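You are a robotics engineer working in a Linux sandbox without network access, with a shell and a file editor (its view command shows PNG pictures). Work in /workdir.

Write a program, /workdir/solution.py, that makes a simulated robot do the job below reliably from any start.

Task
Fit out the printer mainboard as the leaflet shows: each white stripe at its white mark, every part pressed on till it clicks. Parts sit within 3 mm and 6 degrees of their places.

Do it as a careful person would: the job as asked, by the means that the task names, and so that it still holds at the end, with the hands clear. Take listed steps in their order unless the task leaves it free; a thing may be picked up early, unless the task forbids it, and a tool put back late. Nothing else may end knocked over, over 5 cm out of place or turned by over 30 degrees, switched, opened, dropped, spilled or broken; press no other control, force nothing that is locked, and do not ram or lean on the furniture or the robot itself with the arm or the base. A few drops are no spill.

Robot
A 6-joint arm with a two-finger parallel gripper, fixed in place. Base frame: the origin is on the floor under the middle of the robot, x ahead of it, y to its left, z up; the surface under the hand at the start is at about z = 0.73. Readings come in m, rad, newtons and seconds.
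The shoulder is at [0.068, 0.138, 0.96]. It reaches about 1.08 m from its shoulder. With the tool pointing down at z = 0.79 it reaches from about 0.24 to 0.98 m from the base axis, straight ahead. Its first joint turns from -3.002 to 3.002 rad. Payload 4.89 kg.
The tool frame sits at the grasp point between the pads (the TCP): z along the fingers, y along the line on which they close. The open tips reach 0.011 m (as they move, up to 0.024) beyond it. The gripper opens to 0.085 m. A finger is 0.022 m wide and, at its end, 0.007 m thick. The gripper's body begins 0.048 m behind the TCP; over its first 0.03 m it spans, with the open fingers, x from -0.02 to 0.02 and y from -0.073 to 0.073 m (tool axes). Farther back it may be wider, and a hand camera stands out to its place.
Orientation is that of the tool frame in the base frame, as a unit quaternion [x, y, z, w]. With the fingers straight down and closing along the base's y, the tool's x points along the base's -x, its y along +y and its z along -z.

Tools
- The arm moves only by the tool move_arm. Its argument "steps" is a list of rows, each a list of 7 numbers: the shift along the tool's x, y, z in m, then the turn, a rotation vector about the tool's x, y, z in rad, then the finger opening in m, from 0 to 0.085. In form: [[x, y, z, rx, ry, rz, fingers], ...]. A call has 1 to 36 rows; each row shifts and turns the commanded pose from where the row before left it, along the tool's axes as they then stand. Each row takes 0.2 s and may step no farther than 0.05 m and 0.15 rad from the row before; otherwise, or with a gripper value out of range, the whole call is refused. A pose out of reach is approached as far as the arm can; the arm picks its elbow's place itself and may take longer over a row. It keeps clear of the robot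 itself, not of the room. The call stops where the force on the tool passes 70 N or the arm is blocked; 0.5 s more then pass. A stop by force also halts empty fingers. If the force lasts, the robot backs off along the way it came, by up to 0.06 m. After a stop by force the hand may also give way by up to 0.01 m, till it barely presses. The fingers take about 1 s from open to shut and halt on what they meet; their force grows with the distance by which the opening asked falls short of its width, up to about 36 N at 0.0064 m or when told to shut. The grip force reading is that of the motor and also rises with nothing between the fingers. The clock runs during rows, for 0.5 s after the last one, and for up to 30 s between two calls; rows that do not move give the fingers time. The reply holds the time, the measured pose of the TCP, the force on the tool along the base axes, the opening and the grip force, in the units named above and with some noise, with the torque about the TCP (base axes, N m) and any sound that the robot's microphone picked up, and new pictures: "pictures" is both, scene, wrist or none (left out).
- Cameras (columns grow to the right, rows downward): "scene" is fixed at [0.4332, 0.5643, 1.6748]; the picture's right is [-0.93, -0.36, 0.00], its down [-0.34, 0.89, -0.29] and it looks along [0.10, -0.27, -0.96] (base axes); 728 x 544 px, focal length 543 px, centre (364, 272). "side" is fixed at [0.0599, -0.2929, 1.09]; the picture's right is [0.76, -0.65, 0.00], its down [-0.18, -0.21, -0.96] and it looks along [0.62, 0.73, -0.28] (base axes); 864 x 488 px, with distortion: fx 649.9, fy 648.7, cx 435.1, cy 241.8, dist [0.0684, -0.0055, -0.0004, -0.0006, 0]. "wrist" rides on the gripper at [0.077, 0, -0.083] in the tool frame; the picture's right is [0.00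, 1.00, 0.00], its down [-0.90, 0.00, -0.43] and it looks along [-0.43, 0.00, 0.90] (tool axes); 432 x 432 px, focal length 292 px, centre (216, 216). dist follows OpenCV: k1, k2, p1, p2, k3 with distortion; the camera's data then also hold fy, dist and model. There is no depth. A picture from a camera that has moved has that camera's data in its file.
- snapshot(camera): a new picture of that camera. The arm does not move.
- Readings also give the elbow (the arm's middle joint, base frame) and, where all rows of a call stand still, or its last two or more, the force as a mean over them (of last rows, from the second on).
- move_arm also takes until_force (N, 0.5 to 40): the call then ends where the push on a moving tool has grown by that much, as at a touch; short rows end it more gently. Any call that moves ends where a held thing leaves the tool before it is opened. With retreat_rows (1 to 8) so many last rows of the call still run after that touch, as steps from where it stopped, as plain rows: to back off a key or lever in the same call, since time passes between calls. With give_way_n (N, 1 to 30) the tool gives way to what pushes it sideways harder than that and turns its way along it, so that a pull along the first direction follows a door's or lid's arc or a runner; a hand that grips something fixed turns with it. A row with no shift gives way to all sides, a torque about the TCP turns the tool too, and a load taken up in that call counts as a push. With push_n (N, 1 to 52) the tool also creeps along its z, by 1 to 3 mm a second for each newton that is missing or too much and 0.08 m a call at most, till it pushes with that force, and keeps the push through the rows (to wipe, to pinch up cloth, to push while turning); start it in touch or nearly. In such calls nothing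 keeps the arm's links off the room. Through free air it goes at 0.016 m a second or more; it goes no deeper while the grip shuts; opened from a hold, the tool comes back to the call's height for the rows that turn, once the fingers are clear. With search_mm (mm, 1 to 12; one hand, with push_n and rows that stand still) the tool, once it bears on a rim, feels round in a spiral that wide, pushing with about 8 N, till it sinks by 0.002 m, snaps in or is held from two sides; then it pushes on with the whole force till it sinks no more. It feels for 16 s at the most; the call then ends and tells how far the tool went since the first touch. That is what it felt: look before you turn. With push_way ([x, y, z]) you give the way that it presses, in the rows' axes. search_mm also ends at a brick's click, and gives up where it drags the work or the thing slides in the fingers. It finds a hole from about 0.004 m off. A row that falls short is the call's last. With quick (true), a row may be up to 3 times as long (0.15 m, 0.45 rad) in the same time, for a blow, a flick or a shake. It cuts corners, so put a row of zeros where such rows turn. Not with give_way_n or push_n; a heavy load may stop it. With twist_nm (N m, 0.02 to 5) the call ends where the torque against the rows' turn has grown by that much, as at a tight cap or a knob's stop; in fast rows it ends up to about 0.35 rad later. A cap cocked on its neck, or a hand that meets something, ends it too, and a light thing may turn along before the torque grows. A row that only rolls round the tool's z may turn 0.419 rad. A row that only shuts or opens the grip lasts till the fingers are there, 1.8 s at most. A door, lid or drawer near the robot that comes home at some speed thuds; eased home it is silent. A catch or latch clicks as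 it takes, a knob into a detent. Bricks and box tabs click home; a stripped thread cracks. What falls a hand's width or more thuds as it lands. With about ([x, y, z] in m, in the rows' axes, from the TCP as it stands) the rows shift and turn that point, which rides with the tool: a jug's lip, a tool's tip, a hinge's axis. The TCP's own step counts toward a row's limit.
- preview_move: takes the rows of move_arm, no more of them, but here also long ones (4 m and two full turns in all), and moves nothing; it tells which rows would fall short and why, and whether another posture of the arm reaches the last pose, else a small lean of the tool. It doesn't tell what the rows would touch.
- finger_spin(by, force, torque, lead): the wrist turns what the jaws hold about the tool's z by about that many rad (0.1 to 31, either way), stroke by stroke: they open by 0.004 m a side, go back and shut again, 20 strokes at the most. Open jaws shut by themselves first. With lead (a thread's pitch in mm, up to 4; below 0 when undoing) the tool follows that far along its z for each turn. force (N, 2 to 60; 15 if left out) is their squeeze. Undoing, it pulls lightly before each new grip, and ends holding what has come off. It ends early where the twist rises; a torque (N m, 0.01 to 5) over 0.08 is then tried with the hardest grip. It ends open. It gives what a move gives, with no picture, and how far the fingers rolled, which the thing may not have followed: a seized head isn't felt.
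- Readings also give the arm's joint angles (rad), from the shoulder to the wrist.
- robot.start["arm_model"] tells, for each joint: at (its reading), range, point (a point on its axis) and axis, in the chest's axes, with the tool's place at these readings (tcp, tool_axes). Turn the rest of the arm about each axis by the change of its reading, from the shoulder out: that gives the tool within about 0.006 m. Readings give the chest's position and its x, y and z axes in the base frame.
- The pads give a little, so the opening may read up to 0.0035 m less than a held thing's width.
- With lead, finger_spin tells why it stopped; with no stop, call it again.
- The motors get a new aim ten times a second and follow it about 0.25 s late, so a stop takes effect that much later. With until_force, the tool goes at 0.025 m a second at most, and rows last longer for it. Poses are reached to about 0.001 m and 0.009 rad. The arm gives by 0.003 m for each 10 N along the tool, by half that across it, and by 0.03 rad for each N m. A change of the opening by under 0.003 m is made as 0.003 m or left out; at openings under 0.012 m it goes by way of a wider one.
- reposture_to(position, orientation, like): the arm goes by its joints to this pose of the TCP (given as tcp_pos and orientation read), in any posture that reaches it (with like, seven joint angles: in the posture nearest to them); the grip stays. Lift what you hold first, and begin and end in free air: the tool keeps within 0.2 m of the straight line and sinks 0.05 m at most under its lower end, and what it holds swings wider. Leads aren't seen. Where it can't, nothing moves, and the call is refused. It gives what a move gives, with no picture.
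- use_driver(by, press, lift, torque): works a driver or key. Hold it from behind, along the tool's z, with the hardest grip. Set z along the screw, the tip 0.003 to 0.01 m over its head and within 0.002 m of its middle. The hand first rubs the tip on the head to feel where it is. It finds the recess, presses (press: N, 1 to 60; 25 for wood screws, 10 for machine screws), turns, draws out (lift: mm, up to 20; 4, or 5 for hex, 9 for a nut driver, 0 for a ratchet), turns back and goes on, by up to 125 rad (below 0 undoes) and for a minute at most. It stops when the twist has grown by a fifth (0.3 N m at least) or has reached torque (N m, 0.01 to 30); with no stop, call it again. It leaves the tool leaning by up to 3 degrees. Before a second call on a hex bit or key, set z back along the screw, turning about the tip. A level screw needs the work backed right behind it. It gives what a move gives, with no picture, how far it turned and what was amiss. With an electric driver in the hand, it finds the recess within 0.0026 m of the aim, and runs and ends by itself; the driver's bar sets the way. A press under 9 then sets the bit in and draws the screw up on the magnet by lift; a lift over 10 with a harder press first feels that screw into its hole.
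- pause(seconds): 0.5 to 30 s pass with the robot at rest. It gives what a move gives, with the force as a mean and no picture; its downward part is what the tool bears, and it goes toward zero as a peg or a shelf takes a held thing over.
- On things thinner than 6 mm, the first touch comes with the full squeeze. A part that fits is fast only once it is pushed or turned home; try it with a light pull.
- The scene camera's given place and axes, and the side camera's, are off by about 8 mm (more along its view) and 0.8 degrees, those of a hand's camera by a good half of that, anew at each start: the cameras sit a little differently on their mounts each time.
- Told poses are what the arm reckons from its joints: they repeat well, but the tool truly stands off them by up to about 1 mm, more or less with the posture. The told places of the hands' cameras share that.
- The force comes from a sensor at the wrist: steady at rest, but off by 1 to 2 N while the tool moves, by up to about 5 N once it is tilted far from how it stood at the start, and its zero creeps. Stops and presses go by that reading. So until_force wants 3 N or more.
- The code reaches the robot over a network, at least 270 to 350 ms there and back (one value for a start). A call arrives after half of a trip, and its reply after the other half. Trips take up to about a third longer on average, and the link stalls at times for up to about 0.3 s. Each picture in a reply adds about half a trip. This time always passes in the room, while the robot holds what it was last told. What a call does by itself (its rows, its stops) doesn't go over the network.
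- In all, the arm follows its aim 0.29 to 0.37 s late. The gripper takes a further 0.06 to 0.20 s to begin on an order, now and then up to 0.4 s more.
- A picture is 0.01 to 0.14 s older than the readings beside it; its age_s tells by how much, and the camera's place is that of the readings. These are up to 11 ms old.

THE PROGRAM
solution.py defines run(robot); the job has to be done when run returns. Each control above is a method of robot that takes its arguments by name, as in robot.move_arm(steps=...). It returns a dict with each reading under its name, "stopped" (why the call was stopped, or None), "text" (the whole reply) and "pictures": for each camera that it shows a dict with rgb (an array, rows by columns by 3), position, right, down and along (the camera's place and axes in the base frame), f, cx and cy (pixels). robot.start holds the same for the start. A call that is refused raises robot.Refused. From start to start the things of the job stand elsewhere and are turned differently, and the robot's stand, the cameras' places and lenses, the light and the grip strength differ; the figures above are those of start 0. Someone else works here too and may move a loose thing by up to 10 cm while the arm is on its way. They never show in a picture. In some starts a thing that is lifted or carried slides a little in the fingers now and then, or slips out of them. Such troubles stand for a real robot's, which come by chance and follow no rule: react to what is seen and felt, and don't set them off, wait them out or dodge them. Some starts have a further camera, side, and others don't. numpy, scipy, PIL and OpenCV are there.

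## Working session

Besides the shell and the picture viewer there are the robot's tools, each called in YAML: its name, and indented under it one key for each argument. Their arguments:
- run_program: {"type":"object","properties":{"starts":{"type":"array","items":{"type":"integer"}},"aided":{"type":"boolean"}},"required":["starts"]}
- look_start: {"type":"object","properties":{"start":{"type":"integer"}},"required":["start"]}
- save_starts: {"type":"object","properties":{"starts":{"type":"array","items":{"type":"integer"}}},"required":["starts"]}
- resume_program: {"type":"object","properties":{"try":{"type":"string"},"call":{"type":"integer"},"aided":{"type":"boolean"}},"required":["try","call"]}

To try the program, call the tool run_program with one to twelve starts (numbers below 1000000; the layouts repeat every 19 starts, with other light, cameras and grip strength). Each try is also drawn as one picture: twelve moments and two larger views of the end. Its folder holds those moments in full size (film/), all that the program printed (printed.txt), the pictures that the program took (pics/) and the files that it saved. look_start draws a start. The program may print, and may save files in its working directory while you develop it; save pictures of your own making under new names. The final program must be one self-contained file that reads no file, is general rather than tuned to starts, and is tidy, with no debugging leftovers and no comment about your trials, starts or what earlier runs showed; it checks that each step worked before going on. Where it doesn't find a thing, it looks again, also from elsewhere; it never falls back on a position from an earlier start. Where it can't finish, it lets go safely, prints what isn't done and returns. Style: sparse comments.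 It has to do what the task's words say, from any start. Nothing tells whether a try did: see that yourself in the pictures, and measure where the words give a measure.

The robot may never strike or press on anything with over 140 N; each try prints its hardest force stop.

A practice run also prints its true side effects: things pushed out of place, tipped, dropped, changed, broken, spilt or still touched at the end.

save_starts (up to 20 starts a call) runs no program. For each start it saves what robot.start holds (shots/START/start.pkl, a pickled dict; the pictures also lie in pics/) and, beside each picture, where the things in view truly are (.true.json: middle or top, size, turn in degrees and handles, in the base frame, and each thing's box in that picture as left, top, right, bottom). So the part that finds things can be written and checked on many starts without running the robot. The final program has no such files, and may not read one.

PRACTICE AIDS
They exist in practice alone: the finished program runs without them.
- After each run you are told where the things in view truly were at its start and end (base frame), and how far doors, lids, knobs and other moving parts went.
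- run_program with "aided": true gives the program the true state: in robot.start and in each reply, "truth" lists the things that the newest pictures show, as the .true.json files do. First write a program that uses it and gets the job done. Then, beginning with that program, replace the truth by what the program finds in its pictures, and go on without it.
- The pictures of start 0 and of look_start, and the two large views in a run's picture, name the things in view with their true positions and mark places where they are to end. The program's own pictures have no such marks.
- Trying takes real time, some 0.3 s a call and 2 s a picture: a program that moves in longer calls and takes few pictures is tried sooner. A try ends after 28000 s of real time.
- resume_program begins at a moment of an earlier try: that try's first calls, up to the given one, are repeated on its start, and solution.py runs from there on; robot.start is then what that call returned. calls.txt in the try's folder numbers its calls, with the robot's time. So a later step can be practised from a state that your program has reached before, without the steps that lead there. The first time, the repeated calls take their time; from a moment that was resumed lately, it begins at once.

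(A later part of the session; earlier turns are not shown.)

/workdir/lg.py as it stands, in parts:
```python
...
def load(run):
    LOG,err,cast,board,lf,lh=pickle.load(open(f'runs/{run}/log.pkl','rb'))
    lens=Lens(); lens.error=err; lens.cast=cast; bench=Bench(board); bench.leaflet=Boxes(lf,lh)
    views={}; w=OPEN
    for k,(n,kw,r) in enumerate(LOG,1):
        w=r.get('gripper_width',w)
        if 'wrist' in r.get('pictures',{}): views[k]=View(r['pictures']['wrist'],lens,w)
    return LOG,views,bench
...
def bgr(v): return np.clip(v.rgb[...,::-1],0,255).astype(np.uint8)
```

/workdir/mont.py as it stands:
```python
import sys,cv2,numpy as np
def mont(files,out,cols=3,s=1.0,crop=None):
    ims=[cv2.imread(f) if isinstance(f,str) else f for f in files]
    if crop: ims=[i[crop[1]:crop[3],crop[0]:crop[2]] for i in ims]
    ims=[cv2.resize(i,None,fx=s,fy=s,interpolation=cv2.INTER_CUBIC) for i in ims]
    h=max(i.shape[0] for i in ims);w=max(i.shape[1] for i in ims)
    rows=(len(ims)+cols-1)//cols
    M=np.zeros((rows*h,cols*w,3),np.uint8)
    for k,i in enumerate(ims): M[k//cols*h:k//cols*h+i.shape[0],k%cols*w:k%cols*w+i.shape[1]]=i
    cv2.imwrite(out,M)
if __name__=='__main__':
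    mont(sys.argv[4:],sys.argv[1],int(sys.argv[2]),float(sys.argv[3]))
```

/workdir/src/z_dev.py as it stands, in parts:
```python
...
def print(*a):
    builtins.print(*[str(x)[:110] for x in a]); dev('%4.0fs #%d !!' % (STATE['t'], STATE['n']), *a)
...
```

```bash
cd /workdir && cat src/e_bench.py src/f_plan.py
```

```text
# ---------------------------------------------------------------- what lies on the bench

KEY_COLOURS = {DRIVER: ('blue', 'black'), RELAY: ('blue',), TERMINAL: ('orange',), RADIO: ('red', 'black'), BRIDGE: ('yellow',)}
ROUGH_BOARD_HEIGHT, CLEAR_LEAD = 0.747, 0.08


def blobs(mask, least):
    """The pixels (column, row) of each connected patch of a mask."""
    count, labels, stats, _ = cv2.connectedComponentsWithStats(mask.astype(np.uint8))
    return [np.argwhere(labels == k)[:, ::-1] for k in range(1, count) if stats[k, cv2.CC_STAT_AREA] >= least]


def opened(mask, size):
    disc = cv2.getStructuringElement(cv2.MORPH_ELLIPSE, (size, size))
    return cv2.morphologyEx(mask.astype(np.uint8), cv2.MORPH_OPEN, disc, borderValue=0) > 0


def find_board(view):
    """The mainboard's pose if the picture shows it, else None."""
    green = cv2.morphologyEx((view.colour['green'] > 0.5).astype(np.uint8), cv2.MORPH_CLOSE, np.ones((3, 3)))
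    fits = []
    for pixels in blobs(opened(green, 3), 800):
        flat = view.on_plane(pixels, ROUGH_BOARD_HEIGHT)[:, :2]
        middle, size, angle = cv2.minAreaRect(flat.astype(np.float32))
        if 0.14 < max(size) < 0.23 and 0.085 < min(size) < 0.15:
            yaw = np.radians(angle + 90 * (size[0] < size[1]))
            fits += [fit_board(pose(turn(a * Z), (*middle, ROUGH_BOARD_HEIGHT)), view)[0] for a in (yaw, yaw + np.pi)]
    scores = [match(MAINBOARD, T, [view]) for T in fits]
    return fits[np.argmax(scores)] if fits and max(scores) > 0.4 else None


def matched_points(a, b):
    """Points in space from the features that two pictures share."""
    sift = cv2.SIFT_create(contrastThreshold=0.02)
    (keys_a, notes_a), (keys_b, notes_b) = [
        sift.detectAndCompute(v.rgb.mean(2).astype(np.uint8), (~v.hidden).astype(np.uint8)) for v in (a, b)]
    if len(keys_a) < 2 or len(keys_b) < 2:
        return np.zeros((0, 3))
    pairs = [m for m, n in cv2.BFMatcher().knnMatch(notes_a, notes_b, k=2) if m.distance < 0.8 * n.distance]
    u = unit(a.rays(np.reshape([keys_a[m.queryIdx].pt for m in pairs], (-1, 2))))
    v = unit(b.rays(np.reshape([keys_b[m.trainIdx].pt for m in pairs], (-1, 2))))
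    base, normal = b.T[:3, 3] - a.T[:3, 3], np.cross(u, v)
    ranges = (np.cross(base, v) * normal).sum(1) / np.maximum(norm(normal) ** 2, 1e-9)
    keep = (abs(unit(normal) @ base) < 2 * MM) & (ranges > 0.08) & (ranges < 0.8)
    return (a.T[:3, 3] + u * ranges[:, None])[keep]


def find_leaflet(views, table):
    """The sloping sheet as a slab with its stand behind it, or None."""
    points = np.vstack([matched_points(a, b) for a, b in zip(views, views[1:])])
    points = points[points[:, 2] > table + 0.02]
    if len(points) < 30:
        return None
    triples = points[np.random.default_rng(0).integers(len(points), size=(400, 3))]
    normals = unit(np.cross(triples[:, 1] - triples[:, 0], triples[:, 2] - triples[:, 0]))
    near = abs(np.einsum('nij,nj->ni', points - triples[:, :1], normals)) < 3 * MM
    near &= ((abs(normals[:, 2]) < 0.9) & (norm(normals) > 0.5))[:, None]
    points = points[near[near.sum(1).argmax()]]
    if len(points) < 25:
        return None
    middle = points.mean(0)
    front = np.linalg.svd(points - middle, full_matrices=False)[2][2]
    front *= np.sign(front @ (views[0].T[:3, 3] - middle))
    across = unit(np.cross(Z, front))
    frame = pose(np.c_[across, np.cross(front, across), front], middle)
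    flat = apply(inv(frame), points)
    low, high = flat.min(0), flat.max(0)
    low[1] = (table - middle[2]) / frame[2, 1]
    for end, way in ((low, -1), (high, 1)):
        for x in end[0] + way * np.arange(0, 0.08, 2 * MM):
            line = apply(frame, np.linspace((x, low[1], 0), (x, high[1], 0), 24))
            paper = [v.colour['metal'][tuple(v.project(p).round().astype(int)[::-1])] for v in views for p in line if v.sees(p)]
            if paper and np.mean(paper) > 0.65:
                end[0] = x
    low[2], high[1:] = -0.15, (high[1] + 0.08, 0)
    return Boxes(frame @ shift((low + high) / 2), (high - low) / 2)


class Part:
    def __init__(self, shape, T, view=None):
        self.shape, self.T, self.sure = shape, T, False
        self.eye, self.evidence = self.middle + Z, 0.0
        if view:
            self.eye, self.evidence = view.T[:3, 3], agreement(shape, T, [view])[0][0] * view.pixel_area(self.middle)

    @property
    def middle(self):
        return self.shape.middle(self.T)

    @property
    def solids(self):
        return self.shape.solids.at(self.T)

    def shown_in(self, view):
        return view.sees(self.middle, min(0.7 * self.shape.radius, 15 * MM))

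    def overlaps(self, other):
        """Whether the other part takes this one's room, or stood where this one was sighted."""
        hidden = not self.sure and other.solids.grown(2 * MM).cast(self.eye, self.middle)[0][0] < 1
        return hidden or self.shape.solids.gaps(self.T, other.solids).min() < -5 * MM


class Bench:
    def __init__(self, board):
        self.board, self.leaflet, self.cloths = board, Boxes(), Boxes()
        self.sightings, self.loose, self.fitted = [], [], []
        self.setbacks, self.mistakes = [], []

    @property
    def ground(self):
        return (TABLE + SPARES + MAINBOARD.solids).at(self.board)

    @property
    def mounted(self):
        return sum((part.solids for part in self.fitted), Boxes())

    def things(self, but=None):
        """All that stands on the table and the spares board, with margins."""
        loose = [part.solids.grown(1.5 * MM if part.sure else 5 * MM) for part in self.loose if part is not but]
        return sum(loose, MAINBOARD.solids.at(self.board) + self.mounted + self.leaflet.grown((10 * MM, 0, 2 * MM)) + self.cloths)

    def obstacles(self, but=None):
        return (TABLE + SPARES).at(self.board) + self.things(but)

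    def floor(self, point):
        """Height of the table, the spares board or the mainboard under a point."""
        top = point + Z
        return top[2] - 2 * self.ground[:3].cast(top, point - Z)[0][0]

    def on_floor(self, view, pixel, height):
        rough = view.on_plane(pixel, self.board[2, 3] + SPARES_TOP + height)
        return view.on_plane(pixel, self.floor(rough) + height)

    def sketch(self, shape, point, view):
        """The likeliest way in which a part of this shape lies near a point, from one picture."""
        poses = shift((*point[:2], self.floor(point))) @ lying(shape, 18)
        swivel = min(4 * MM / shape.radius, 0.15)
        poses, scores = climb(shape, poses, [view], np.array([7 * MM, 7 * MM, 0, 0, 0, max(swivel, 0.1)]), 4, 2, 12)
        poses, _ = distinct(shape, poses, scores, 6, 0.5)
        poses, scores = climb(shape, poses, [view], np.array([3 * MM, 3 * MM, 0, swivel, swivel, swivel]), 6, 0.7)
        return Part(shape, poses[scores.argmax()], view)

    def seeds(self, view, colour, free):
        scale = view.pixel_area(view.on_plane(view.mid, self.board[2, 3]))
        mask = opened((view.colour[colour] > 0.55) & free, 5 if colour == 'black' else 2)
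        patches = blobs(mask, (120 if colour == 'black' else 25) * MM ** 2 / scale)
        points = [self.on_floor(view, pixels.mean(0), 22 * MM if colour == 'yellow' else 11 * MM) for pixels in patches]
        if colour == 'yellow':
            ends = list(points)
            points += [(a + b) / 2 for a, b in itertools.combinations(ends, 2) if 0.07 < norm(a - b) < 0.2]
            for point, pixels in zip(ends, patches):
                along = np.linalg.svd(view.on_plane(pixels, point[2]) - point, full_matrices=False)[2][0]
                points += [point + along * 55 * MM, point - along * 55 * MM]
        return [point for point in points if SPARES.at(self.board).distance(point)[0] < 0.2]

    def spot_cloths(self, view):
        table = self.board[2, 3] + TABLE_TOP
        scale, in_front = view.pixel_area(view.on_plane(view.mid, table)) ** 0.5, ~view.mask(self.leaflet)
        for colour, width in (('pink', 15 * MM), ('straw', 40 * MM)):
            tinted = (view.colour[colour] > 0.5) & in_front
            cores = opened(tinted, int(width / scale) | 1)
            for pixels in blobs(tinted, 100):
                if cores[pixels[:, 1], pixels[:, 0]].any():
                    flat = np.r_[view.on_plane(pixels, table + 0.02), view.on_plane(pixels, table + 0.04)][:, :2]
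                    middle, size, angle = cv2.minAreaRect(flat.astype(np.float32))
                    yield Boxes(pose(turn(np.radians(angle) * Z), (*middle, table)), (size[0] / 2, size[1] / 2, 0.065)), pixels

    def scan(self, view):
        """Brings the list of loose parts up to date with a picture."""
        free = ~view.hidden & ~view.mask(self.leaflet + self.mounted.grown(2 * MM))
        for box, pixels in self.spot_cloths(view):
            free[pixels[:, 1], pixels[:, 0]] = False
            if self.cloths.distance(box.corners()[0]).max() > 0.02:
                self.cloths += box
        known = []
        for part in self.sightings:
            score = match(part.shape, part.T, [view]) if part.shown_in(view) else 1.0
            part.sure &= score > 0.25
            if score > -0.25:
                known.append(part)
        fresh = []
        for colour in ('yellow', 'orange', 'red', 'blue', 'black'):
            if colour == 'black':
                free &= ~view.mask(MAINBOARD.solids.at(self.board).grown(2 * MM))
                free &= ~view.mask(sum((part.solids for part in known + fresh), Boxes()).grown(3 * MM))
            for point in self.seeds(view, colour, free):
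                found = [self.sketch(shape, point, view) for shape, keys in KEY_COLOURS.items() if colour in keys]
                fresh += [part for part in found if part.shown_in(view) and match(part.shape, part.T, [view]) > 0.2]
        self.sightings = known + fresh
        self.sort_out()

    def unseen(self, shape):
        """How many of the listed parts of this shape are neither fitted nor known to lie somewhere."""
        return sum(kind is shape for kind, _, _ in PLACES) - sum(part.shape is shape for part in self.loose + self.fitted)

    def setbacks_at(self, point, within=0.015):
        return sum(norm(point - spot) < within for spot in self.setbacks)

    def refuted(self, part):
        """How often a close look has failed to find such a part there."""
        return sum(other.shape is part.shape and norm(other.middle - part.middle) < 0.02 for other in self.mistakes)

    def credit(self, part):
        """The weight of a sighting. The bridge's fan also passes for the black underside of a smaller part."""
        return part.evidence * (3 if part.shape is BRIDGE else 1) / 4 ** self.refuted(part)

    def sort_out(self):
        """Picks the loose parts from the sightings, first as many of each kind as the leaflet lists."""
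        self.sightings.sort(key=lambda part: (part.sure, self.credit(part)), reverse=True)
        self.loose = []
        for listed_only in (True, False):
            for part in self.sightings:
                wanted = self.unseen(part.shape) > 0 or not listed_only
                if wanted and not any(part is other or part.overlaps(other) for other in self.loose + self.fitted):
                    self.loose.append(part)
        self.sightings = [part for part in self.sightings if part in self.loose or not any(
            other.shape is part.shape and part.overlaps(other) for other in self.loose)]

    def forget(self, part):
        self.sightings = [other for other in self.sightings if other is not part and not other.overlaps(part)]
        self.sort_out()

    def confirm(self, part, T, views):
        """Takes in the measured pose of a part, and measures its neighbours in the same pictures."""
        part.T, part.sure = T, True
        self.settle(part, views)
        for other in self.loose:
            near = other.solids.distance(part.middle)[0] < part.shape.radius + 0.04
            if near and not other.sure and sum(other.shown_in(view) for view in views) > 1:
                T, lead = search(other.shape, other.middle, views, self.ground)
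                if lead > CLEAR_LEAD and not Part(other.shape, T).overlaps(part):
                    other.T, other.sure = T, True
        self.sort_out()

    def settle(self, part, views):
        """Sets a part that lies nearly flat exactly on its face."""
        shape, T = part.shape, part.T
        for rest in shape.rests:
            level = nudged(T, np.r_[0, 0, 0, swing(T[:3, :3] @ rest[2, :3], Z)], shape.centre)
            corners = apply(level, shape.corners)
            drop = corners[:, 2].min() - self.floor(part.middle)
            if angle_between(level, T) < np.radians(5) and abs(drop) < 3 * MM:
                leeway = (0.01, 0.01, 0.02 * MM, 1e-4, 1e-4, 0.3)
                part.T, _ = fit_edges(shape, raised(level, -drop), views, leeway, reaches=(3, 2, 1.5))
                return


# ---------------------------------------------------------------- choosing a grasp

HOVER, LEAST_ROOM, STEEPEST = 0.07, 1.2 * MM, np.radians(56)
PLAY, RELEASE_PLAY = (12 * MM, 7 * MM), 6 * MM
HALF_TURN, FIRM_GRASP = pose(turn(np.pi * Z)), 1.3


@dataclass
class Grasp:
    tool: np.ndarray  # in the part's frame
    width: float
    merit: float
    play: float = PLAY[0]


def turns_left(T):
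    """How many times a part has to be turned over before it can be taken from above."""
    return int(tilt(T) > np.radians(50)) + int(tilt(T) > np.radians(135))


def headroom(shape, T, tools, width):
    """Heights of the fingers and of the rest of the hand over the part's lowest point."""
    up = tools[:, :3].transpose(0, 2, 1) @ T[2, :3]
    floor = (shape.corners @ T[2, :3]).min()
    return [(up[:, :3] @ boxes.corners().reshape(-1, 3).T).min(1) + up[:, 3] - floor
            for boxes in (fingers(width + PLAY[0], width), hand_body(width + PLAY[0]))]


def pinches(shape, box, axis, downs, steepest):
    """Tool poses that close on a box along one of its axes, with the area and the middle of the touch."""
    middle, half = shape.solids.frames[box, :3, 3], shape.solids.halves[box]
    y, a, b = np.roll(np.eye(3), -axis, 0)
    face = np.array([i * a + j * b for i in np.arange(-half @ a + MM / 4, half @ a, MM / 2)
                     for j in np.arange(-half @ b + MM / 4, half @ b, MM / 2)])
    for angle in np.radians(np.arange(0, 360, 5)):
        z = np.cos(angle) * a + np.sin(angle) * b
        if all(z @ down > np.cos(limit) for down, limit in zip(downs, steepest)):
            x = np.cross(y, z)
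            sideways = np.arange(-24, 25, 1.5) * MM
            deep = np.arange((face @ z).min() + 3 * MM, (face @ z).max() + 4 * MM, max(MM / 2, np.ptp(face @ z) / 30))
            across = (abs(face @ x - sideways[:, None]) < PAD_HALF_WIDTH) * 1.0
            along = (abs(face @ z - deep[:, None] + PAD_LENGTH / 2) < PAD_LENGTH / 2).T * 1.0
            count = across @ along
            touch = np.stack([(across * face[:, k]) @ along for k in range(3)], -1) / np.maximum(count, 1)[..., None]
            places = middle + sideways[:, None, None] * x + (deep[:, None] - tip(2 * half[axis])) * z
            yield pose(np.c_[x, y, z], places.reshape(-1, 3)), count.ravel() * (MM / 2) ** 2, middle + touch.reshape(-1, 3)


def grasps(shape, T, rest, pressing):
    """Grasps that suit a part both as it lies and when set down like `rest` on level ground, the best first."""
    found = []
    for box, axis in itertools.product(range(shape.grips), range(3)):
        width = 2 * shape.solids.halves[box, axis]
        others = shape.solids[np.arange(len(shape.solids)) != box]
        sets = list(pinches(shape, box, axis, (-T[2, :3], -rest[2, :3]), (STEEPEST, 0.01 if pressing else STEEPEST)))
        if not sets:
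            continue
        tools, area, touch = map(np.concatenate, zip(*sets))
        enough = area > (50 if pressing else 18) * MM ** 2
        tools, area, touch = np.r_[tools[enough], tools[enough] @ HALF_TURN], np.tile(area[enough], 2), np.tile(touch[enough], (2, 1))
        tips, body = np.minimum(headroom(shape, T, tools, width), headroom(shape, rest, tools, width))
        slant = np.maximum(lean(T @ tools), lean(rest @ tools))
        lever = norm((touch - shape.centre)[:, :2] if pressing else touch - shape.centre)
        centred = abs(((touch - tools[:, :3, 3]) * tools[:, :3, 0]).sum(1))
        merit = (np.sqrt(np.minimum(area / ((120 if pressing else 70) * MM ** 2), 1)) - lever / 0.08 - centred / 0.06 - 0.3 * slant
                 - 1.2 * np.maximum(slant - np.pi / 4, 0)
                 + 0.5 * np.minimum(tips / (5 * MM if pressing else 3 * MM), 1) + 0.3 * np.minimum(body / (12 * MM), 1))
        keep = np.flatnonzero((tips > LEAST_ROOM) & (body > BODY_MARGIN + LEAST_ROOM))
        keep = keep[fingers(width + PLAY[0], width).gaps(tools[keep], others).min(1) > 0.8 * MM]
        found += [Grasp(tools[k], width, merit[k]) for k in keep]
    return sorted(found, key=lambda grasp: -grasp.merit)


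def backed_off(tools, distance):
    """The tool drawn back as nearly straight up as the gap between its fingers allows."""
    closing = tools[..., :3, 1]
    return shift(unit(Z - closing * closing[..., 2:]) * distance) @ tools


def room_at(tools, width, play, obstacles, own=Boxes()):
    """The least clearance at each tool pose and on the way to it."""
    room = clearance(tools, width + play, obstacles, width)
    for distance in (4 * MM, 9 * MM, 16 * MM, 25 * MM, 40 * MM, HOVER):
        still = room > 0
        if still.any():
            room[still] = np.minimum(room[still], clearance(backed_off(tools[still], distance), width + play, obstacles + own))
    return room


def workable(candidates, T, obstacles, own=Boxes(), plays=PLAY, count=60):
    """The best of the grasps that have room on a part at T, rated anew by that room."""
    found = []
    for first in range(0, len(candidates), 600):
        for width in {grasp.width for grasp in candidates[first:first + 600]}:
            group = [grasp for grasp in candidates[first:first + 600] if grasp.width == width]
            for play in plays:
                room = room_at(T @ np.array([grasp.tool for grasp in group]), width, play, obstacles, own)
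                found += [Grasp(grasp.tool, width, grasp.merit + 0.3 * min(r / (2.5 * MM), 1) + 15 * play, min(play, grasp.play + 1))
                          for grasp, r in zip(group, room) if r > LEAST_ROOM]
                group = [grasp for grasp, r in zip(group, room) if r <= LEAST_ROOM]
                if not group:
                    break
        if len(found) >= count:
            break
    return sorted(found, key=lambda grasp: -grasp.merit)


def plan_fitting(bench, part, seat):
    """A grasp that takes the part from where it lies straight to its seat, with that seat; or None."""
    shape, obstacles, options = part.shape, bench.obstacles(part), []
    candidates = grasps(shape, part.T, np.eye(4), pressing=True)
    for end in (seat, seat @ HALF_TURN) if shape.symmetric else (seat,):
        for grasp in workable(workable(candidates, end, obstacles, plays=(RELEASE_PLAY + MM,), count=300), part.T, obstacles, part.solids):
            awkward = sum(abs(posture(T @ grasp.tool)[1][0]) for T in (end, end, part.T))
            options.append((grasp.merit - 0.02 * awkward, grasp, end))
    return max(options, key=lambda option: option[0])[1:] if options else None


def free_places(bench, part, rest):
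    """Poses on the spares board with the part lying like `rest`, the roomiest first."""
    things = bench.things(part)
    spots = np.array([(x, y, SPARES_TOP) for x in np.arange(-0.25, 0.251, 0.02) for y in np.arange(-0.07, 0.121, 0.019)])
    poses = (bench.board @ shift(spots)[:, None] @ pose(turn(np.arange(12)[:, None] * np.pi / 6 * Z)) @ rest).reshape(-1, 4, 4)
    corners = (poses[:, None, :3, :3] @ part.shape.corners[..., None])[..., 0] + poses[:, None, :3, 3]
    inside = (SPARES.halves[0] - abs(SPARES.at(bench.board).local(corners)))[:, 0, :2].reshape(len(poses), -1).min(1)
    room = part.shape.solids.gaps(poses, things, 0.05).min(1)
    merit = room + 0.5 * np.minimum(inside, 0.03) - 0.05 * norm(poses[:, :3, 3] - part.middle)
    merit -= 0.04 * bench.setbacks_at(poses[:, :3, 3], 0.04)
    order = np.argsort(-merit)
    return poses[order[(room[order] > 15 * MM) & (inside[order] > 12 * MM)]]


def next_grasps(shape, rest):
    """Some good ways to go on with a part that lies like `rest`."""
    left = turns_left(rest)
    ends = [T for T in shape.rests if turns_left(T) == max(left - 1, 0)]
    best = sorted((grasp for end in ends for grasp in grasps(shape, rest, end, not left)), key=lambda grasp: -grasp.merit)
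    return [grasp for grasp in best[:200:10] if grasp.merit > best[0].merit - 0.15]


def choose_place(bench, part, rest, grasp):
    """A free place to leave a part that is held in this grasp, where it can be taken again; or None."""
    obstacles, onward = bench.obstacles(part), next_grasps(part.shape, rest)
    places = free_places(bench, part, rest)[:700]
    for first in range(0, len(places), 70):
        batch = places[first:first + 70]
        tools = batch @ grasp.tool
        ways = sum((clearance(batch @ g.tool, g.width + PLAY[0], obstacles) > LEAST_ROOM for g in onward), np.zeros(len(batch)))
        good = (ways > 0) & (room_at(tools, grasp.width, PLAY[0], obstacles) > LEAST_ROOM)
        if good.any():
            ease = 0.05 * ways - 0.3 * abs(posture(tools)[1]) - np.arange(len(batch)) / 100
            return batch[np.where(good, ease, -np.inf).argmax()]
    return None


def tipped(shape, T, angle):
    """The part on one edge of its underside, leaning toward its pose T so little that it rocks upright."""
    rot = turn(-unit(swing(Z, T[2, :3])) * angle)
    return pose(rot, -(rot @ shape.centre) * (1, 1, 0) - (shape.corners @ rot[2]).min() * Z)


def plan_turning(bench, part, firm=FIRM_GRASP):
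    """A grasp and a way of lying that leave the part nearer to upright, or at least easier to get at; or None."""
    shape, obstacles, options = part.shape, bench.obstacles(part), []
    ends = [(rest, 0.0) for rest in shape.rests if turns_left(rest) <= turns_left(part.T) and abs(tilt(rest) - 2.2) > 0.3]
    if turns_left(part.T) == 1 and shape is not BRIDGE:
        ends.append((tipped(shape, part.T, np.radians(17)), 0.35))
    for rest, penalty in ends:
        for grasp in workable(grasps(shape, part.T, rest, False), part.T, obstacles, part.solids)[:24:4]:
            options.append(((grasp.merit < firm, turns_left(rest), penalty - grasp.merit), grasp, rest))
    for _, grasp, rest in sorted(options, key=lambda option: option[0]):
        if choose_place(bench, part, rest, grasp) is not None:
            return grasp, rest
    return None
```

```bash
cd /workdir && cat src/z_dev.py ed.py; ls runs runs/008 | head -50
```

```text
import pickle, time, traceback, re, builtins, sys
np.set_printoptions(precision=1, suppress=True, linewidth=200)
LOG = []; EV = []; STATE = {'truth': [], 't': 0, 'off': np.zeros(3), 'n': 0}
DEV = open('dev.txt', 'w')
def dev(*a): builtins.print(*a, file=DEV, flush=True)
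def print(*a):
    builtins.print(*[str(x)[:110] for x in a]); dev('%4.0fs #%d !!' % (STATE['t'], STATE['n']), *a)
def boxmid(sh, T): return apply(T, (sh.corners.max(0) + sh.corners.min(0)) / 2)
def versus(shape, T):
    c = boxmid(shape, T) - STATE['off']
    ts = [t for t in STATE['truth'] if t['name'] == shape.name]
    if not ts: return 't%.0f' % np.degrees(tilt(T))
    t = min(ts, key=lambda t: norm(t['centre'] - c))
    return 'err %s t%.0f/%s yaw %.0f/%s' % ((c - t['centre']) * 1e3, np.degrees(tilt(T)), t['tilt'], np.degrees(np.arctan2(T[1, 0], T[0, 0])), t['yaw'])
class Spy:
    def __init__(s, robot): s.robot, s.start, s.Refused = robot, robot.start, robot.Refused
    def __getattr__(s, name):
        def call(**kw):
            r = getattr(s.robot, name)(**kw); STATE['n'] += 1
            LOG.append((name, kw, r))
            if r.get('pictures') and 'truth' in r: STATE['truth'] = r['truth']
            STATE['t'] = r.get('time_s', STATE['t']); STATE['F'] = r.get('force')
            extra = [l for l in r['text'].split('\n') if not re.match(r'(time_s|tcp_pos|orientation|force|mean force|moment|gripper_width|finger_force|joint|elbow|chest|picture|wrist|truth)', l)]
            if extra and name != 'snapshot': dev('      [%d] %s F%s' % (STATE['n'], ' | '.join(extra).replace('; the commanded pose now lies on the row\'s line, as far along as the tool got', '').replace('the force on the tool changed by as much as was asked', 'touch')[:360], r.get('force')))
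            return r
        return call
def wrap(owner, name, after):
    f = getattr(owner, name) if owner else globals()[name]
    def g(*a, **k):
        r = f(*a, **k)
        try:
            msg = after(r, *a, **k)
            if msg: dev('%4.0fs #%d %s: %s' % (STATE['t'], STATE['n'], name, msg))
        except Exception: traceback.print_exc(file=DEV)
        return r
    if owner: setattr(owner, name, g)
    else: globals()[name] = g
def _setup(r, job):
    t = [t for _, _, r in LOG for t in r.get('truth', []) if t['name'] == 'printer mainboard']
    if t: STATE['off'] = job.bench.board[:3, 3] - t[0]['centre']
    STATE['job'] = job
    return 'board %s off %s lens %s' % (job.bench.board[:3, 3] * 1e3, STATE['off'] * 1e3, job.arm.lens.error[:3, 3] * 1e3)
def _g(g, T, E): return 'w%.0f play%.0f m%.2f lean %.0f->%.0f tip %s' % (g.width * 1e3, g.play * 1e3, g.merit, np.degrees(lean(T @ g.tool)), np.degrees(lean(E @ g.tool)), apply(g.tool, tip(g.width) * Z) * 1e3)
def _hand(r, job, *a):
    EV.append(('hand', STATE['n'], job.part.shape.name, job.held.copy(), job.grasp.tool, job.grasp.width))
    return '%s sup %.2f moved %s %.1fdeg w%.1f %s' % (r, getattr(job, 'support', 0), (job.part.shape.middle(job.held) - job.part.shape.middle(inv(job.grasp.tool))) * 1e3, np.degrees(angle_between(job.held, inv(job.grasp.tool))), (job.arm.width - job.grasp.width) * 1e3, versus(job.part.shape, job.arm.view.tool @ job.held))
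def _exam(r, job, *a, **k):
    EV.append(('exam', STATE['n'], r.shape.name, r.T.copy(), [(p.shape.name, p.T.copy(), p.sure) for p in job.bench.loose], [(p.shape.name, p.T) for p in job.bench.fitted], job.bench.cloths.frames, job.bench.cloths.halves))
    return '%s %s %s' % (r.shape.name, (r.middle * 1e3).astype(int), versus(r.shape, r.T))
wrap(Job, 'set_up', _setup)
wrap(Job, 'survey', lambda r, job, *a: ' '.join('%s%s' % (p.shape.name[:3], (p.middle[:2] * 1e3).astype(int)) for p in job.bench.loose))
wrap(Job, 'examine', _exam)
wrap(None, 'search', lambda r, sh, near, views, *a: r[1] < 0.15 and '%s %d views lead %.2f' % (sh.name, len(views), r[1]))
wrap(None, 'plan_fitting', lambda r, b, p, s: r and _g(r[0], p.T, r[1]))
wrap(None, 'plan_turning', lambda r, b, p, *a: r and _g(r[0], p.T, r[1]) + ' to t%.0f' % np.degrees(tilt(r[1])))
wrap(Arm, 'descend', lambda r, arm, goal, slow, f: 'left %.1f' % (r * 1e3))
wrap(Job, 'look_in_hand', _hand)
wrap(Job, 'release', lambda r, job, *a: 'at %s' % (apply(inv(job.bench.board), r.T[:3, 3]) * 1e3))
wrap(Job, 'seen_in_place', lambda r, job, sh, seat: '%s %s' % (r, versus(sh, seat)))
wrap(Job, 'press_from_above', lambda r, *a: str(r))
wrap(Job, 'fit', lambda r, job, sh, seat: '=========== %s' % sh.name)
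wrap(Arm, 'press', lambda r, arm, *a, **k: '%s height %s F %s' % (k, STATE['job'].part and apply(inv(STATE['job'].bench.board), (arm.tool @ STATE['job'].held)[:3, 3]) * 1e3, STATE['F']))
_run = run
def run(robot):
    t = time.time()
    try: _run(Spy(robot))
    except Exception: traceback.print_exc(file=sys.stdout)
    job = STATE.get('job')
    if job:
        for t_ in STATE['truth']:
            if t_['name'] in [s.name for s in KEY_COLOURS]: dev('END', t_['name'][:4], apply(inv(job.bench.board), t_['centre'] + STATE['off']) * 1e3, t_['yaw'], t_['tilt'])
        for _, _, r in LOG:
            for p in r.get('pictures', {}).values(): p['rgb'] = np.asarray(p['rgb'])
        pickle.dump((LOG, job.arm.lens.error, job.arm.lens.cast, job.bench.board, job.bench.leaflet.frames, job.bench.leaflet.halves), open('log.pkl', 'wb'))
        pickle.dump(EV, open('ev.pkl', 'wb'))
    dev('cpu %.0f wall %.0f' % (time.process_time(), time.time() - t))
def sub(f, a, b):
    f='/workdir/src/'+f; s=open(f).read(); assert s.count(a)==1,(f,a,s.count(a)); open(f,'w').write(s.replace(a,b))
def between(f, a, b, new):
    f='/workdir/src/'+f; s=open(f).read(); assert s.count(a)==1,(f,a,s.count(a)); i=s.index(a); j=s.index(b,i+1) if b else len(s); open(f,'w').write(s[:i]+new+s[j:])
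runs:
002_start0
003_start0
004_start1
004_start11
004_start15
004_start16
004_start2
004_start3
004_start4
004_start5
004_start6
004_start9
005_start0
006_start0
006_start1
006_start16
006_start3
007_start0
007_start10
007_start11
007_start12
007_start14
007_start15
007_start16
007_start2
007_start3
007_start4
007_start6
007_start7
008_start14
008_start16
008_start20
008_start24
008_start27
008_start28
008_start3
008_start32
008_start33
008_start35
008_start36
008_start37ls: cannot access 'runs/008': No such file or directory
```

```bash
cd /workdir && head -22 runs/008_start14/dev.txt | cut -c1-220; echo ......; head -14 runs/008_start16/dev.txt | cut -c1-220; echo .....; grep -n -B6 -A5 "may have been moved" runs/008_start28/dev.txt runs/008_start33/dev.txt -h | cut -c1-200
```

```text
  34s #8 set_up: board [712.2 329.2 745.8] off [-0.8 -0.8 -1.2] lens [-0.9 -0.6 -5.8]
  54s #14 survey: fan[856 366] bed[837 131] ter[597 541] rad[687 144] ste[675 569] ste[669 468] ste[789 522] ste[834 594]
  70s #18 !! stepper driver: the stepper driver is not where it was seen
  82s #21 examine: stepper driver [670 468 746] err [ 0.6 -0.3  0.5] t90/90 yaw -31/-8.0
  82s #21 plan_turning: w23 play7 m1.63 lean 30->43 tip [0.2 0.  8.4] to t17
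 100s #25 descend: left 0.7
      [32] stopped in row 10: touch F[0.0, -0.8, -0.2]
 118s #32 descend: left 7.8
 122s #35 release: at [-232.1    4.6   -5.7]
 129s #37 examine: stepper driver [713 560 745] err [-0.2 -0.4  0.3] t0/0 yaw 151/151.0
 129s #37 plan_fitting: w13 play12 m2.66 lean 0->0 tip [ 0.  3. 11.]
 146s #41 descend: left 0.2
 158s #46 look_in_hand: True sup 0.55 moved [-0.  -0.4  0.2] 0.0deg w0.4 err [ 0.1 -0.6  0.8] t0/0 yaw -90/-90.0
      [48] stopped in row 13: touch F[0.0, 0.2, 0.8]
 165s #48 descend: left 4.7
      [49] heard: snap F[-8.5, -3.7, 31.6]
 170s #50 press: {} height [-50.5  27.8   0.1] F [-0.2, -0.3, 0.6]
 175s #53 release: at [-50.5  27.8   0.1]
 177s #54 seen_in_place: True err [-0.3  0.1  0.3] t0/0 yaw -90/-90.0
 177s #54 fit: =========== stepper driver
 188s #57 examine: stepper driver [664 509 746] err [-0.3 -0.4  0.2] t101/100 yaw -81/-82.0
 188s #57 plan_turning: w23 play12 m1.71 lean 41->43 tip [2.  0.  7.8] to t17
......
  32s #8 set_up: board [613.8 279.4 746.4] off [ 0.8 -0.6 -0.6] lens [ 3.6 -1.6 -5.6]
  52s #14 survey: fan[783 295] bed[648 140] ter[570 582] rad[552   6] ste[541 118] ste[532 409] ste[526 579] ste[762 148]
  66s #18 !! stepper driver: the stepper driver is not where it was seen
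  77s #21 examine: stepper driver [533 408 746] err [-0.1 -0.3  0.5] t90/90 yaw -17/-20.0
  77s #21 plan_turning: w23 play12 m1.83 lean 45->28 tip [2.3 0.  5. ] to t17
  95s #25 descend: left -0.4
      [32] stopped in row 11: touch F[-0.2, 0.6, -0.1]
 114s #32 descend: left 7.9
 118s #35 release: at [-169.5  -48.3   -5.6]
 126s #37 examine: stepper driver [565 449 746] err [-0.1  0.2  0.3] t0/0 yaw -1/0.0
 126s #37 plan_fitting: w13 play12 m2.66 lean 0->0 tip [ 0.  3. 11.]
 138s #41 descend: left 0.4
 149s #46 look_in_hand: True sup 0.61 moved [ 0.4 -0.5  0.5] 0.0deg w0.1 err [ 0.  -0.2  0.3] t0/1 yaw -90/-90.0
      [48] stopped in row 12: touch F[0.2, 0.5, 0.3]
.....
84- 556s #190 press: {'search_mm': 4} height [-54.  -31.3  -1. ] F [0.5, 1.1, 0.4]
85- 560s #193 release: at [-54.  -31.3  -1. ]
86- 564s #194 seen_in_place: True err [-0.1  0.  -0.5] t0/0 yaw -90/-90.0
87- 564s #194 fit: =========== terminal block
88- 576s #197 examine: radio module [628 128 744] err [0.1 0.4 0.3] t0/0 yaw 89/89.0
89- 576s #197 plan_fitting: w36 play12 m2.68 lean 0->0 tip [0.  0.  5.8]
90: 586s #199 !! radio module: the radio module may have been moved
91- 601s #204 examine: radio module [639 186 744] err [-0.4  0.   0.3] t0/0 yaw 97/97.0
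92- 601s #204 plan_fitting: w36 play12 m2.68 lean 0->0 tip [0.  0.  5.8]
93- 614s #208 descend: left 0.4
94- 627s #213 look_in_hand: True sup 0.71 moved [-0.3  0.4  0.6] 0.0deg w0.1 err [-1.  -0.6 -0.1] t0/0 yaw -90/-90.0
95-      [215] stopped in row 7: touch F[0.1, 0.2, 1.0]
--
16- 155s #46 press: {} height [-51.3  26.8  -0.3] F [-0.2, -1.3, 0.6]
17- 160s #49 release: at [-51.3  26.8  -0.3]
18- 162s #50 seen_in_place: True err [ 0.1 -0.1  0.3] t0/0 yaw -90/-90.0
19- 162s #50 fit: =========== stepper driver
20- 173s #53 examine: stepper driver [675 570 748] err [-0.3  0.5  0.5] t90/90 yaw -111/-76.0
21- 173s #53 plan_turning: w13 play12 m1.55 lean 45->45 tip [ 3.2  3.  16.3] to t0
22: 184s #55 !! stepper driver: the stepper driver may have been moved
23- 201s #60 search: terminal block 2 views lead 0.14
24- 201s #60 examine: stepper driver [647 522 748] err [-0.9  0.6  0.2] t101/100 yaw -45/-45.0
25- 201s #60 plan_turning: w23 play12 m1.71 lean 41->43 tip [2.  0.  7.8] to t17
26- 220s #64 descend: left 0.3
27-      [71] stopped in row 9: touch F[-1.0, -1.5, 0.9]
--
66- 485s #152 descend: left 0.1
67-      [160] stopped in row 11: touch F[0.4, 0.0, 1.1]
68- 509s #160 descend: left 7.9
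69- 513s #163 release: at [-236.2   87.2    0.4]
70- 522s #165 examine: stepper driver [796 560 748] err [-0.3 -0.1  0.5] t90/90 yaw 145/-122.0
71- 522s #165 plan_turning: w13 play12 m1.55 lean 45->45 tip [ 3.2  3.  16.3] to t0
72: 535s #167 !! stepper driver: the stepper driver may have been moved
73- 551s #172 examine: stepper driver [796 560 748] err [-0.2  0.   0.5] t90/90 yaw -100/-122.0
74- 551s #172 plan_turning: w13 play12 m1.55 lean 45->45 tip [ 3.2  3.  16.3] to t0
75- 568s #176 descend: left -0.0
76-      [183] stopped in row 10: touch F[-0.9, -1.6, 1.7]
77- 588s #183 descend: left 8.5
```

```bash
cd /workdir && ls runs/008_start14 runs/008_start14/film; ls runs/008_start14/pics | wc -l; cat runs/008_start14/printed.txt | head -20; cat dbg.py lg.py | head -60
```

```text
runs/008_start14:
calls.txt
dev.txt
ev.pkl
film
film.png
log.pkl
pics
printed.txt
solution.py

runs/008_start14/film:
00_0s.png
01_44s.png
02_73s.png
03_117s.png
04_155s.png
05_225s.png
06_286s.png
07_395s.png
08_495s.png
09_686s.png
10_806s.png
11_925s.png
210
stepper driver: the stepper driver is not where it was seen
stepper driver: the stepper driver may have been moved
All parts are pressed on.
from sol import *
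import sol
from mont import mont
def overlay(shape,T,v,s=3,half=55):
    im=cv2.resize(np.clip(v.rgb[...,::-1]*1.3,0,255).astype(np.uint8),None,fx=s,fy=s,interpolation=cv2.INTER_CUBIC)
    P,_=shape.edges; W=apply(T,P); eye=v.T[:3,3]
    k=(1-shape.looks.at(T).cast(eye,W)[0])*norm(W-eye)<1e-4
    for u in v.project(W[k]): cv2.circle(im,tuple(np.round(u*s+(s-1)/2).astype(int).tolist()),1,(0,255,255) if shape is not BRIDGE else (255,0,255),-1)
    c=np.clip(v.project(shape.middle(T)),half,v.size-half)
    x,y=((c-half)*s).astype(int)
    return im[y:y+2*half*s,x:x+2*half*s]
SH={s.name:s for s in (DRIVER,TERMINAL,RADIO,RELAY,BRIDGE)}
def boxmid(sh,T): return apply(T,(sh.corners.max(0)+sh.corners.min(0))/2)
def tilt(T): return np.degrees(np.arccos(np.clip(T[2,2],-1,1)))
import pickle
from dbg import *
np.set_printoptions(precision=1,suppress=True,linewidth=220)
def load(run):
    LOG,err,cast,board,lf,lh=pickle.load(open(f'runs/{run}/log.pkl','rb'))
    lens=Lens(); lens.error=err; lens.cast=cast; bench=Bench(board); bench.leaflet=Boxes(lf,lh)
    views={}; w=OPEN
    for k,(n,kw,r) in enumerate(LOG,1):
        w=r.get('gripper_width',w)
        if 'wrist' in r.get('pictures',{}): views[k]=View(r['pictures']['wrist'],lens,w)
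    return LOG,views,bench
def rd(r): return pose(Rotation.from_quat(r['orientation']).as_matrix(),r['tcp_pos'])
def calls(LOG,a,b):
    for k in range(a,b+1):
        n,kw,r=LOG[k-1]
        if n!='move_arm': print(k,n); continue
        prev=[x for _,_,x in LOG[:k-1] if 'tcp_pos' in x][-1]; T=rd(prev); T0=T
        for row in kw['steps']: T=T@pose(turn(np.array(row[3:6])),row[:3])
        A=rd(r); print(k,len(kw['steps']),'rows asked',(T[:3,3]-T0[:3,3])*1e3,round(angle_between(T,T0)*1e3),'miss',(A[:3,3]-T[:3,3])*1e3,Rotation.from_matrix(A[:3,:3]@T[:3,:3].T).as_rotvec()*1e3,{a:b for a,b in kw.items() if a not in('steps','pictures')},'t',r['time_s'],'w',r['gripper_width'],'F',r['force'],'STOP' if r['stopped'] else '')
def bgr(v): return np.clip(v.rgb[...,::-1],0,255).astype(np.uint8)
```

```bash
cd /workdir && cat > t_b.py <<'E'
from lg import *
ims=[]
for run in ('008_start14','008_start16'):
    LOG,views,bench=load(run)
    for k in (15,16,17,18):
        ims.append(bgr(views[k]))
    for k in (14,15,16,17,18):
        print(run,k,[(np.array(t['centre'])*1e3).astype(int).tolist() for t in LOG[k-1][2].get('truth',[]) if t['name']=='stepper driver'])
mont(ims,'m.png',4)
E
python3 t_b.py
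```

```text
008_start14 14 [[677, 568, 747], [789, 525, 747], [673, 470, 747], [839, 595, 747]]
008_start14 15 [[677, 568, 747], [789, 525, 747], [673, 470, 747], [839, 595, 747]]
008_start14 16 [[667, 509, 747], [789, 525, 747], [673, 470, 747], [839, 595, 747]]
008_start14 17 [[667, 509, 747], [789, 525, 747], [673, 470, 747], [839, 595, 747]]
008_start14 18 [[667, 509, 747], [789, 525, 747], [673, 470, 747], [839, 595, 747]]
008_start16 14 [[535, 410, 747], [765, 145, 742], [524, 579, 740], [543, 119, 747]]
008_start16 15 [[535, 410, 747], [765, 145, 742], [524, 579, 740], [543, 119, 747]]
008_start16 16 [[535, 410, 747], [765, 145, 742], [524, 579, 740], [571, 76, 747]]
008_start16 17 [[535, 410, 747], [765, 145, 742], [524, 579, 740], [596, 36, 747]]
008_start16 18 [[535, 410, 747], [765, 145, 742], [524, 579, 740], [596, 36, 747]]
```

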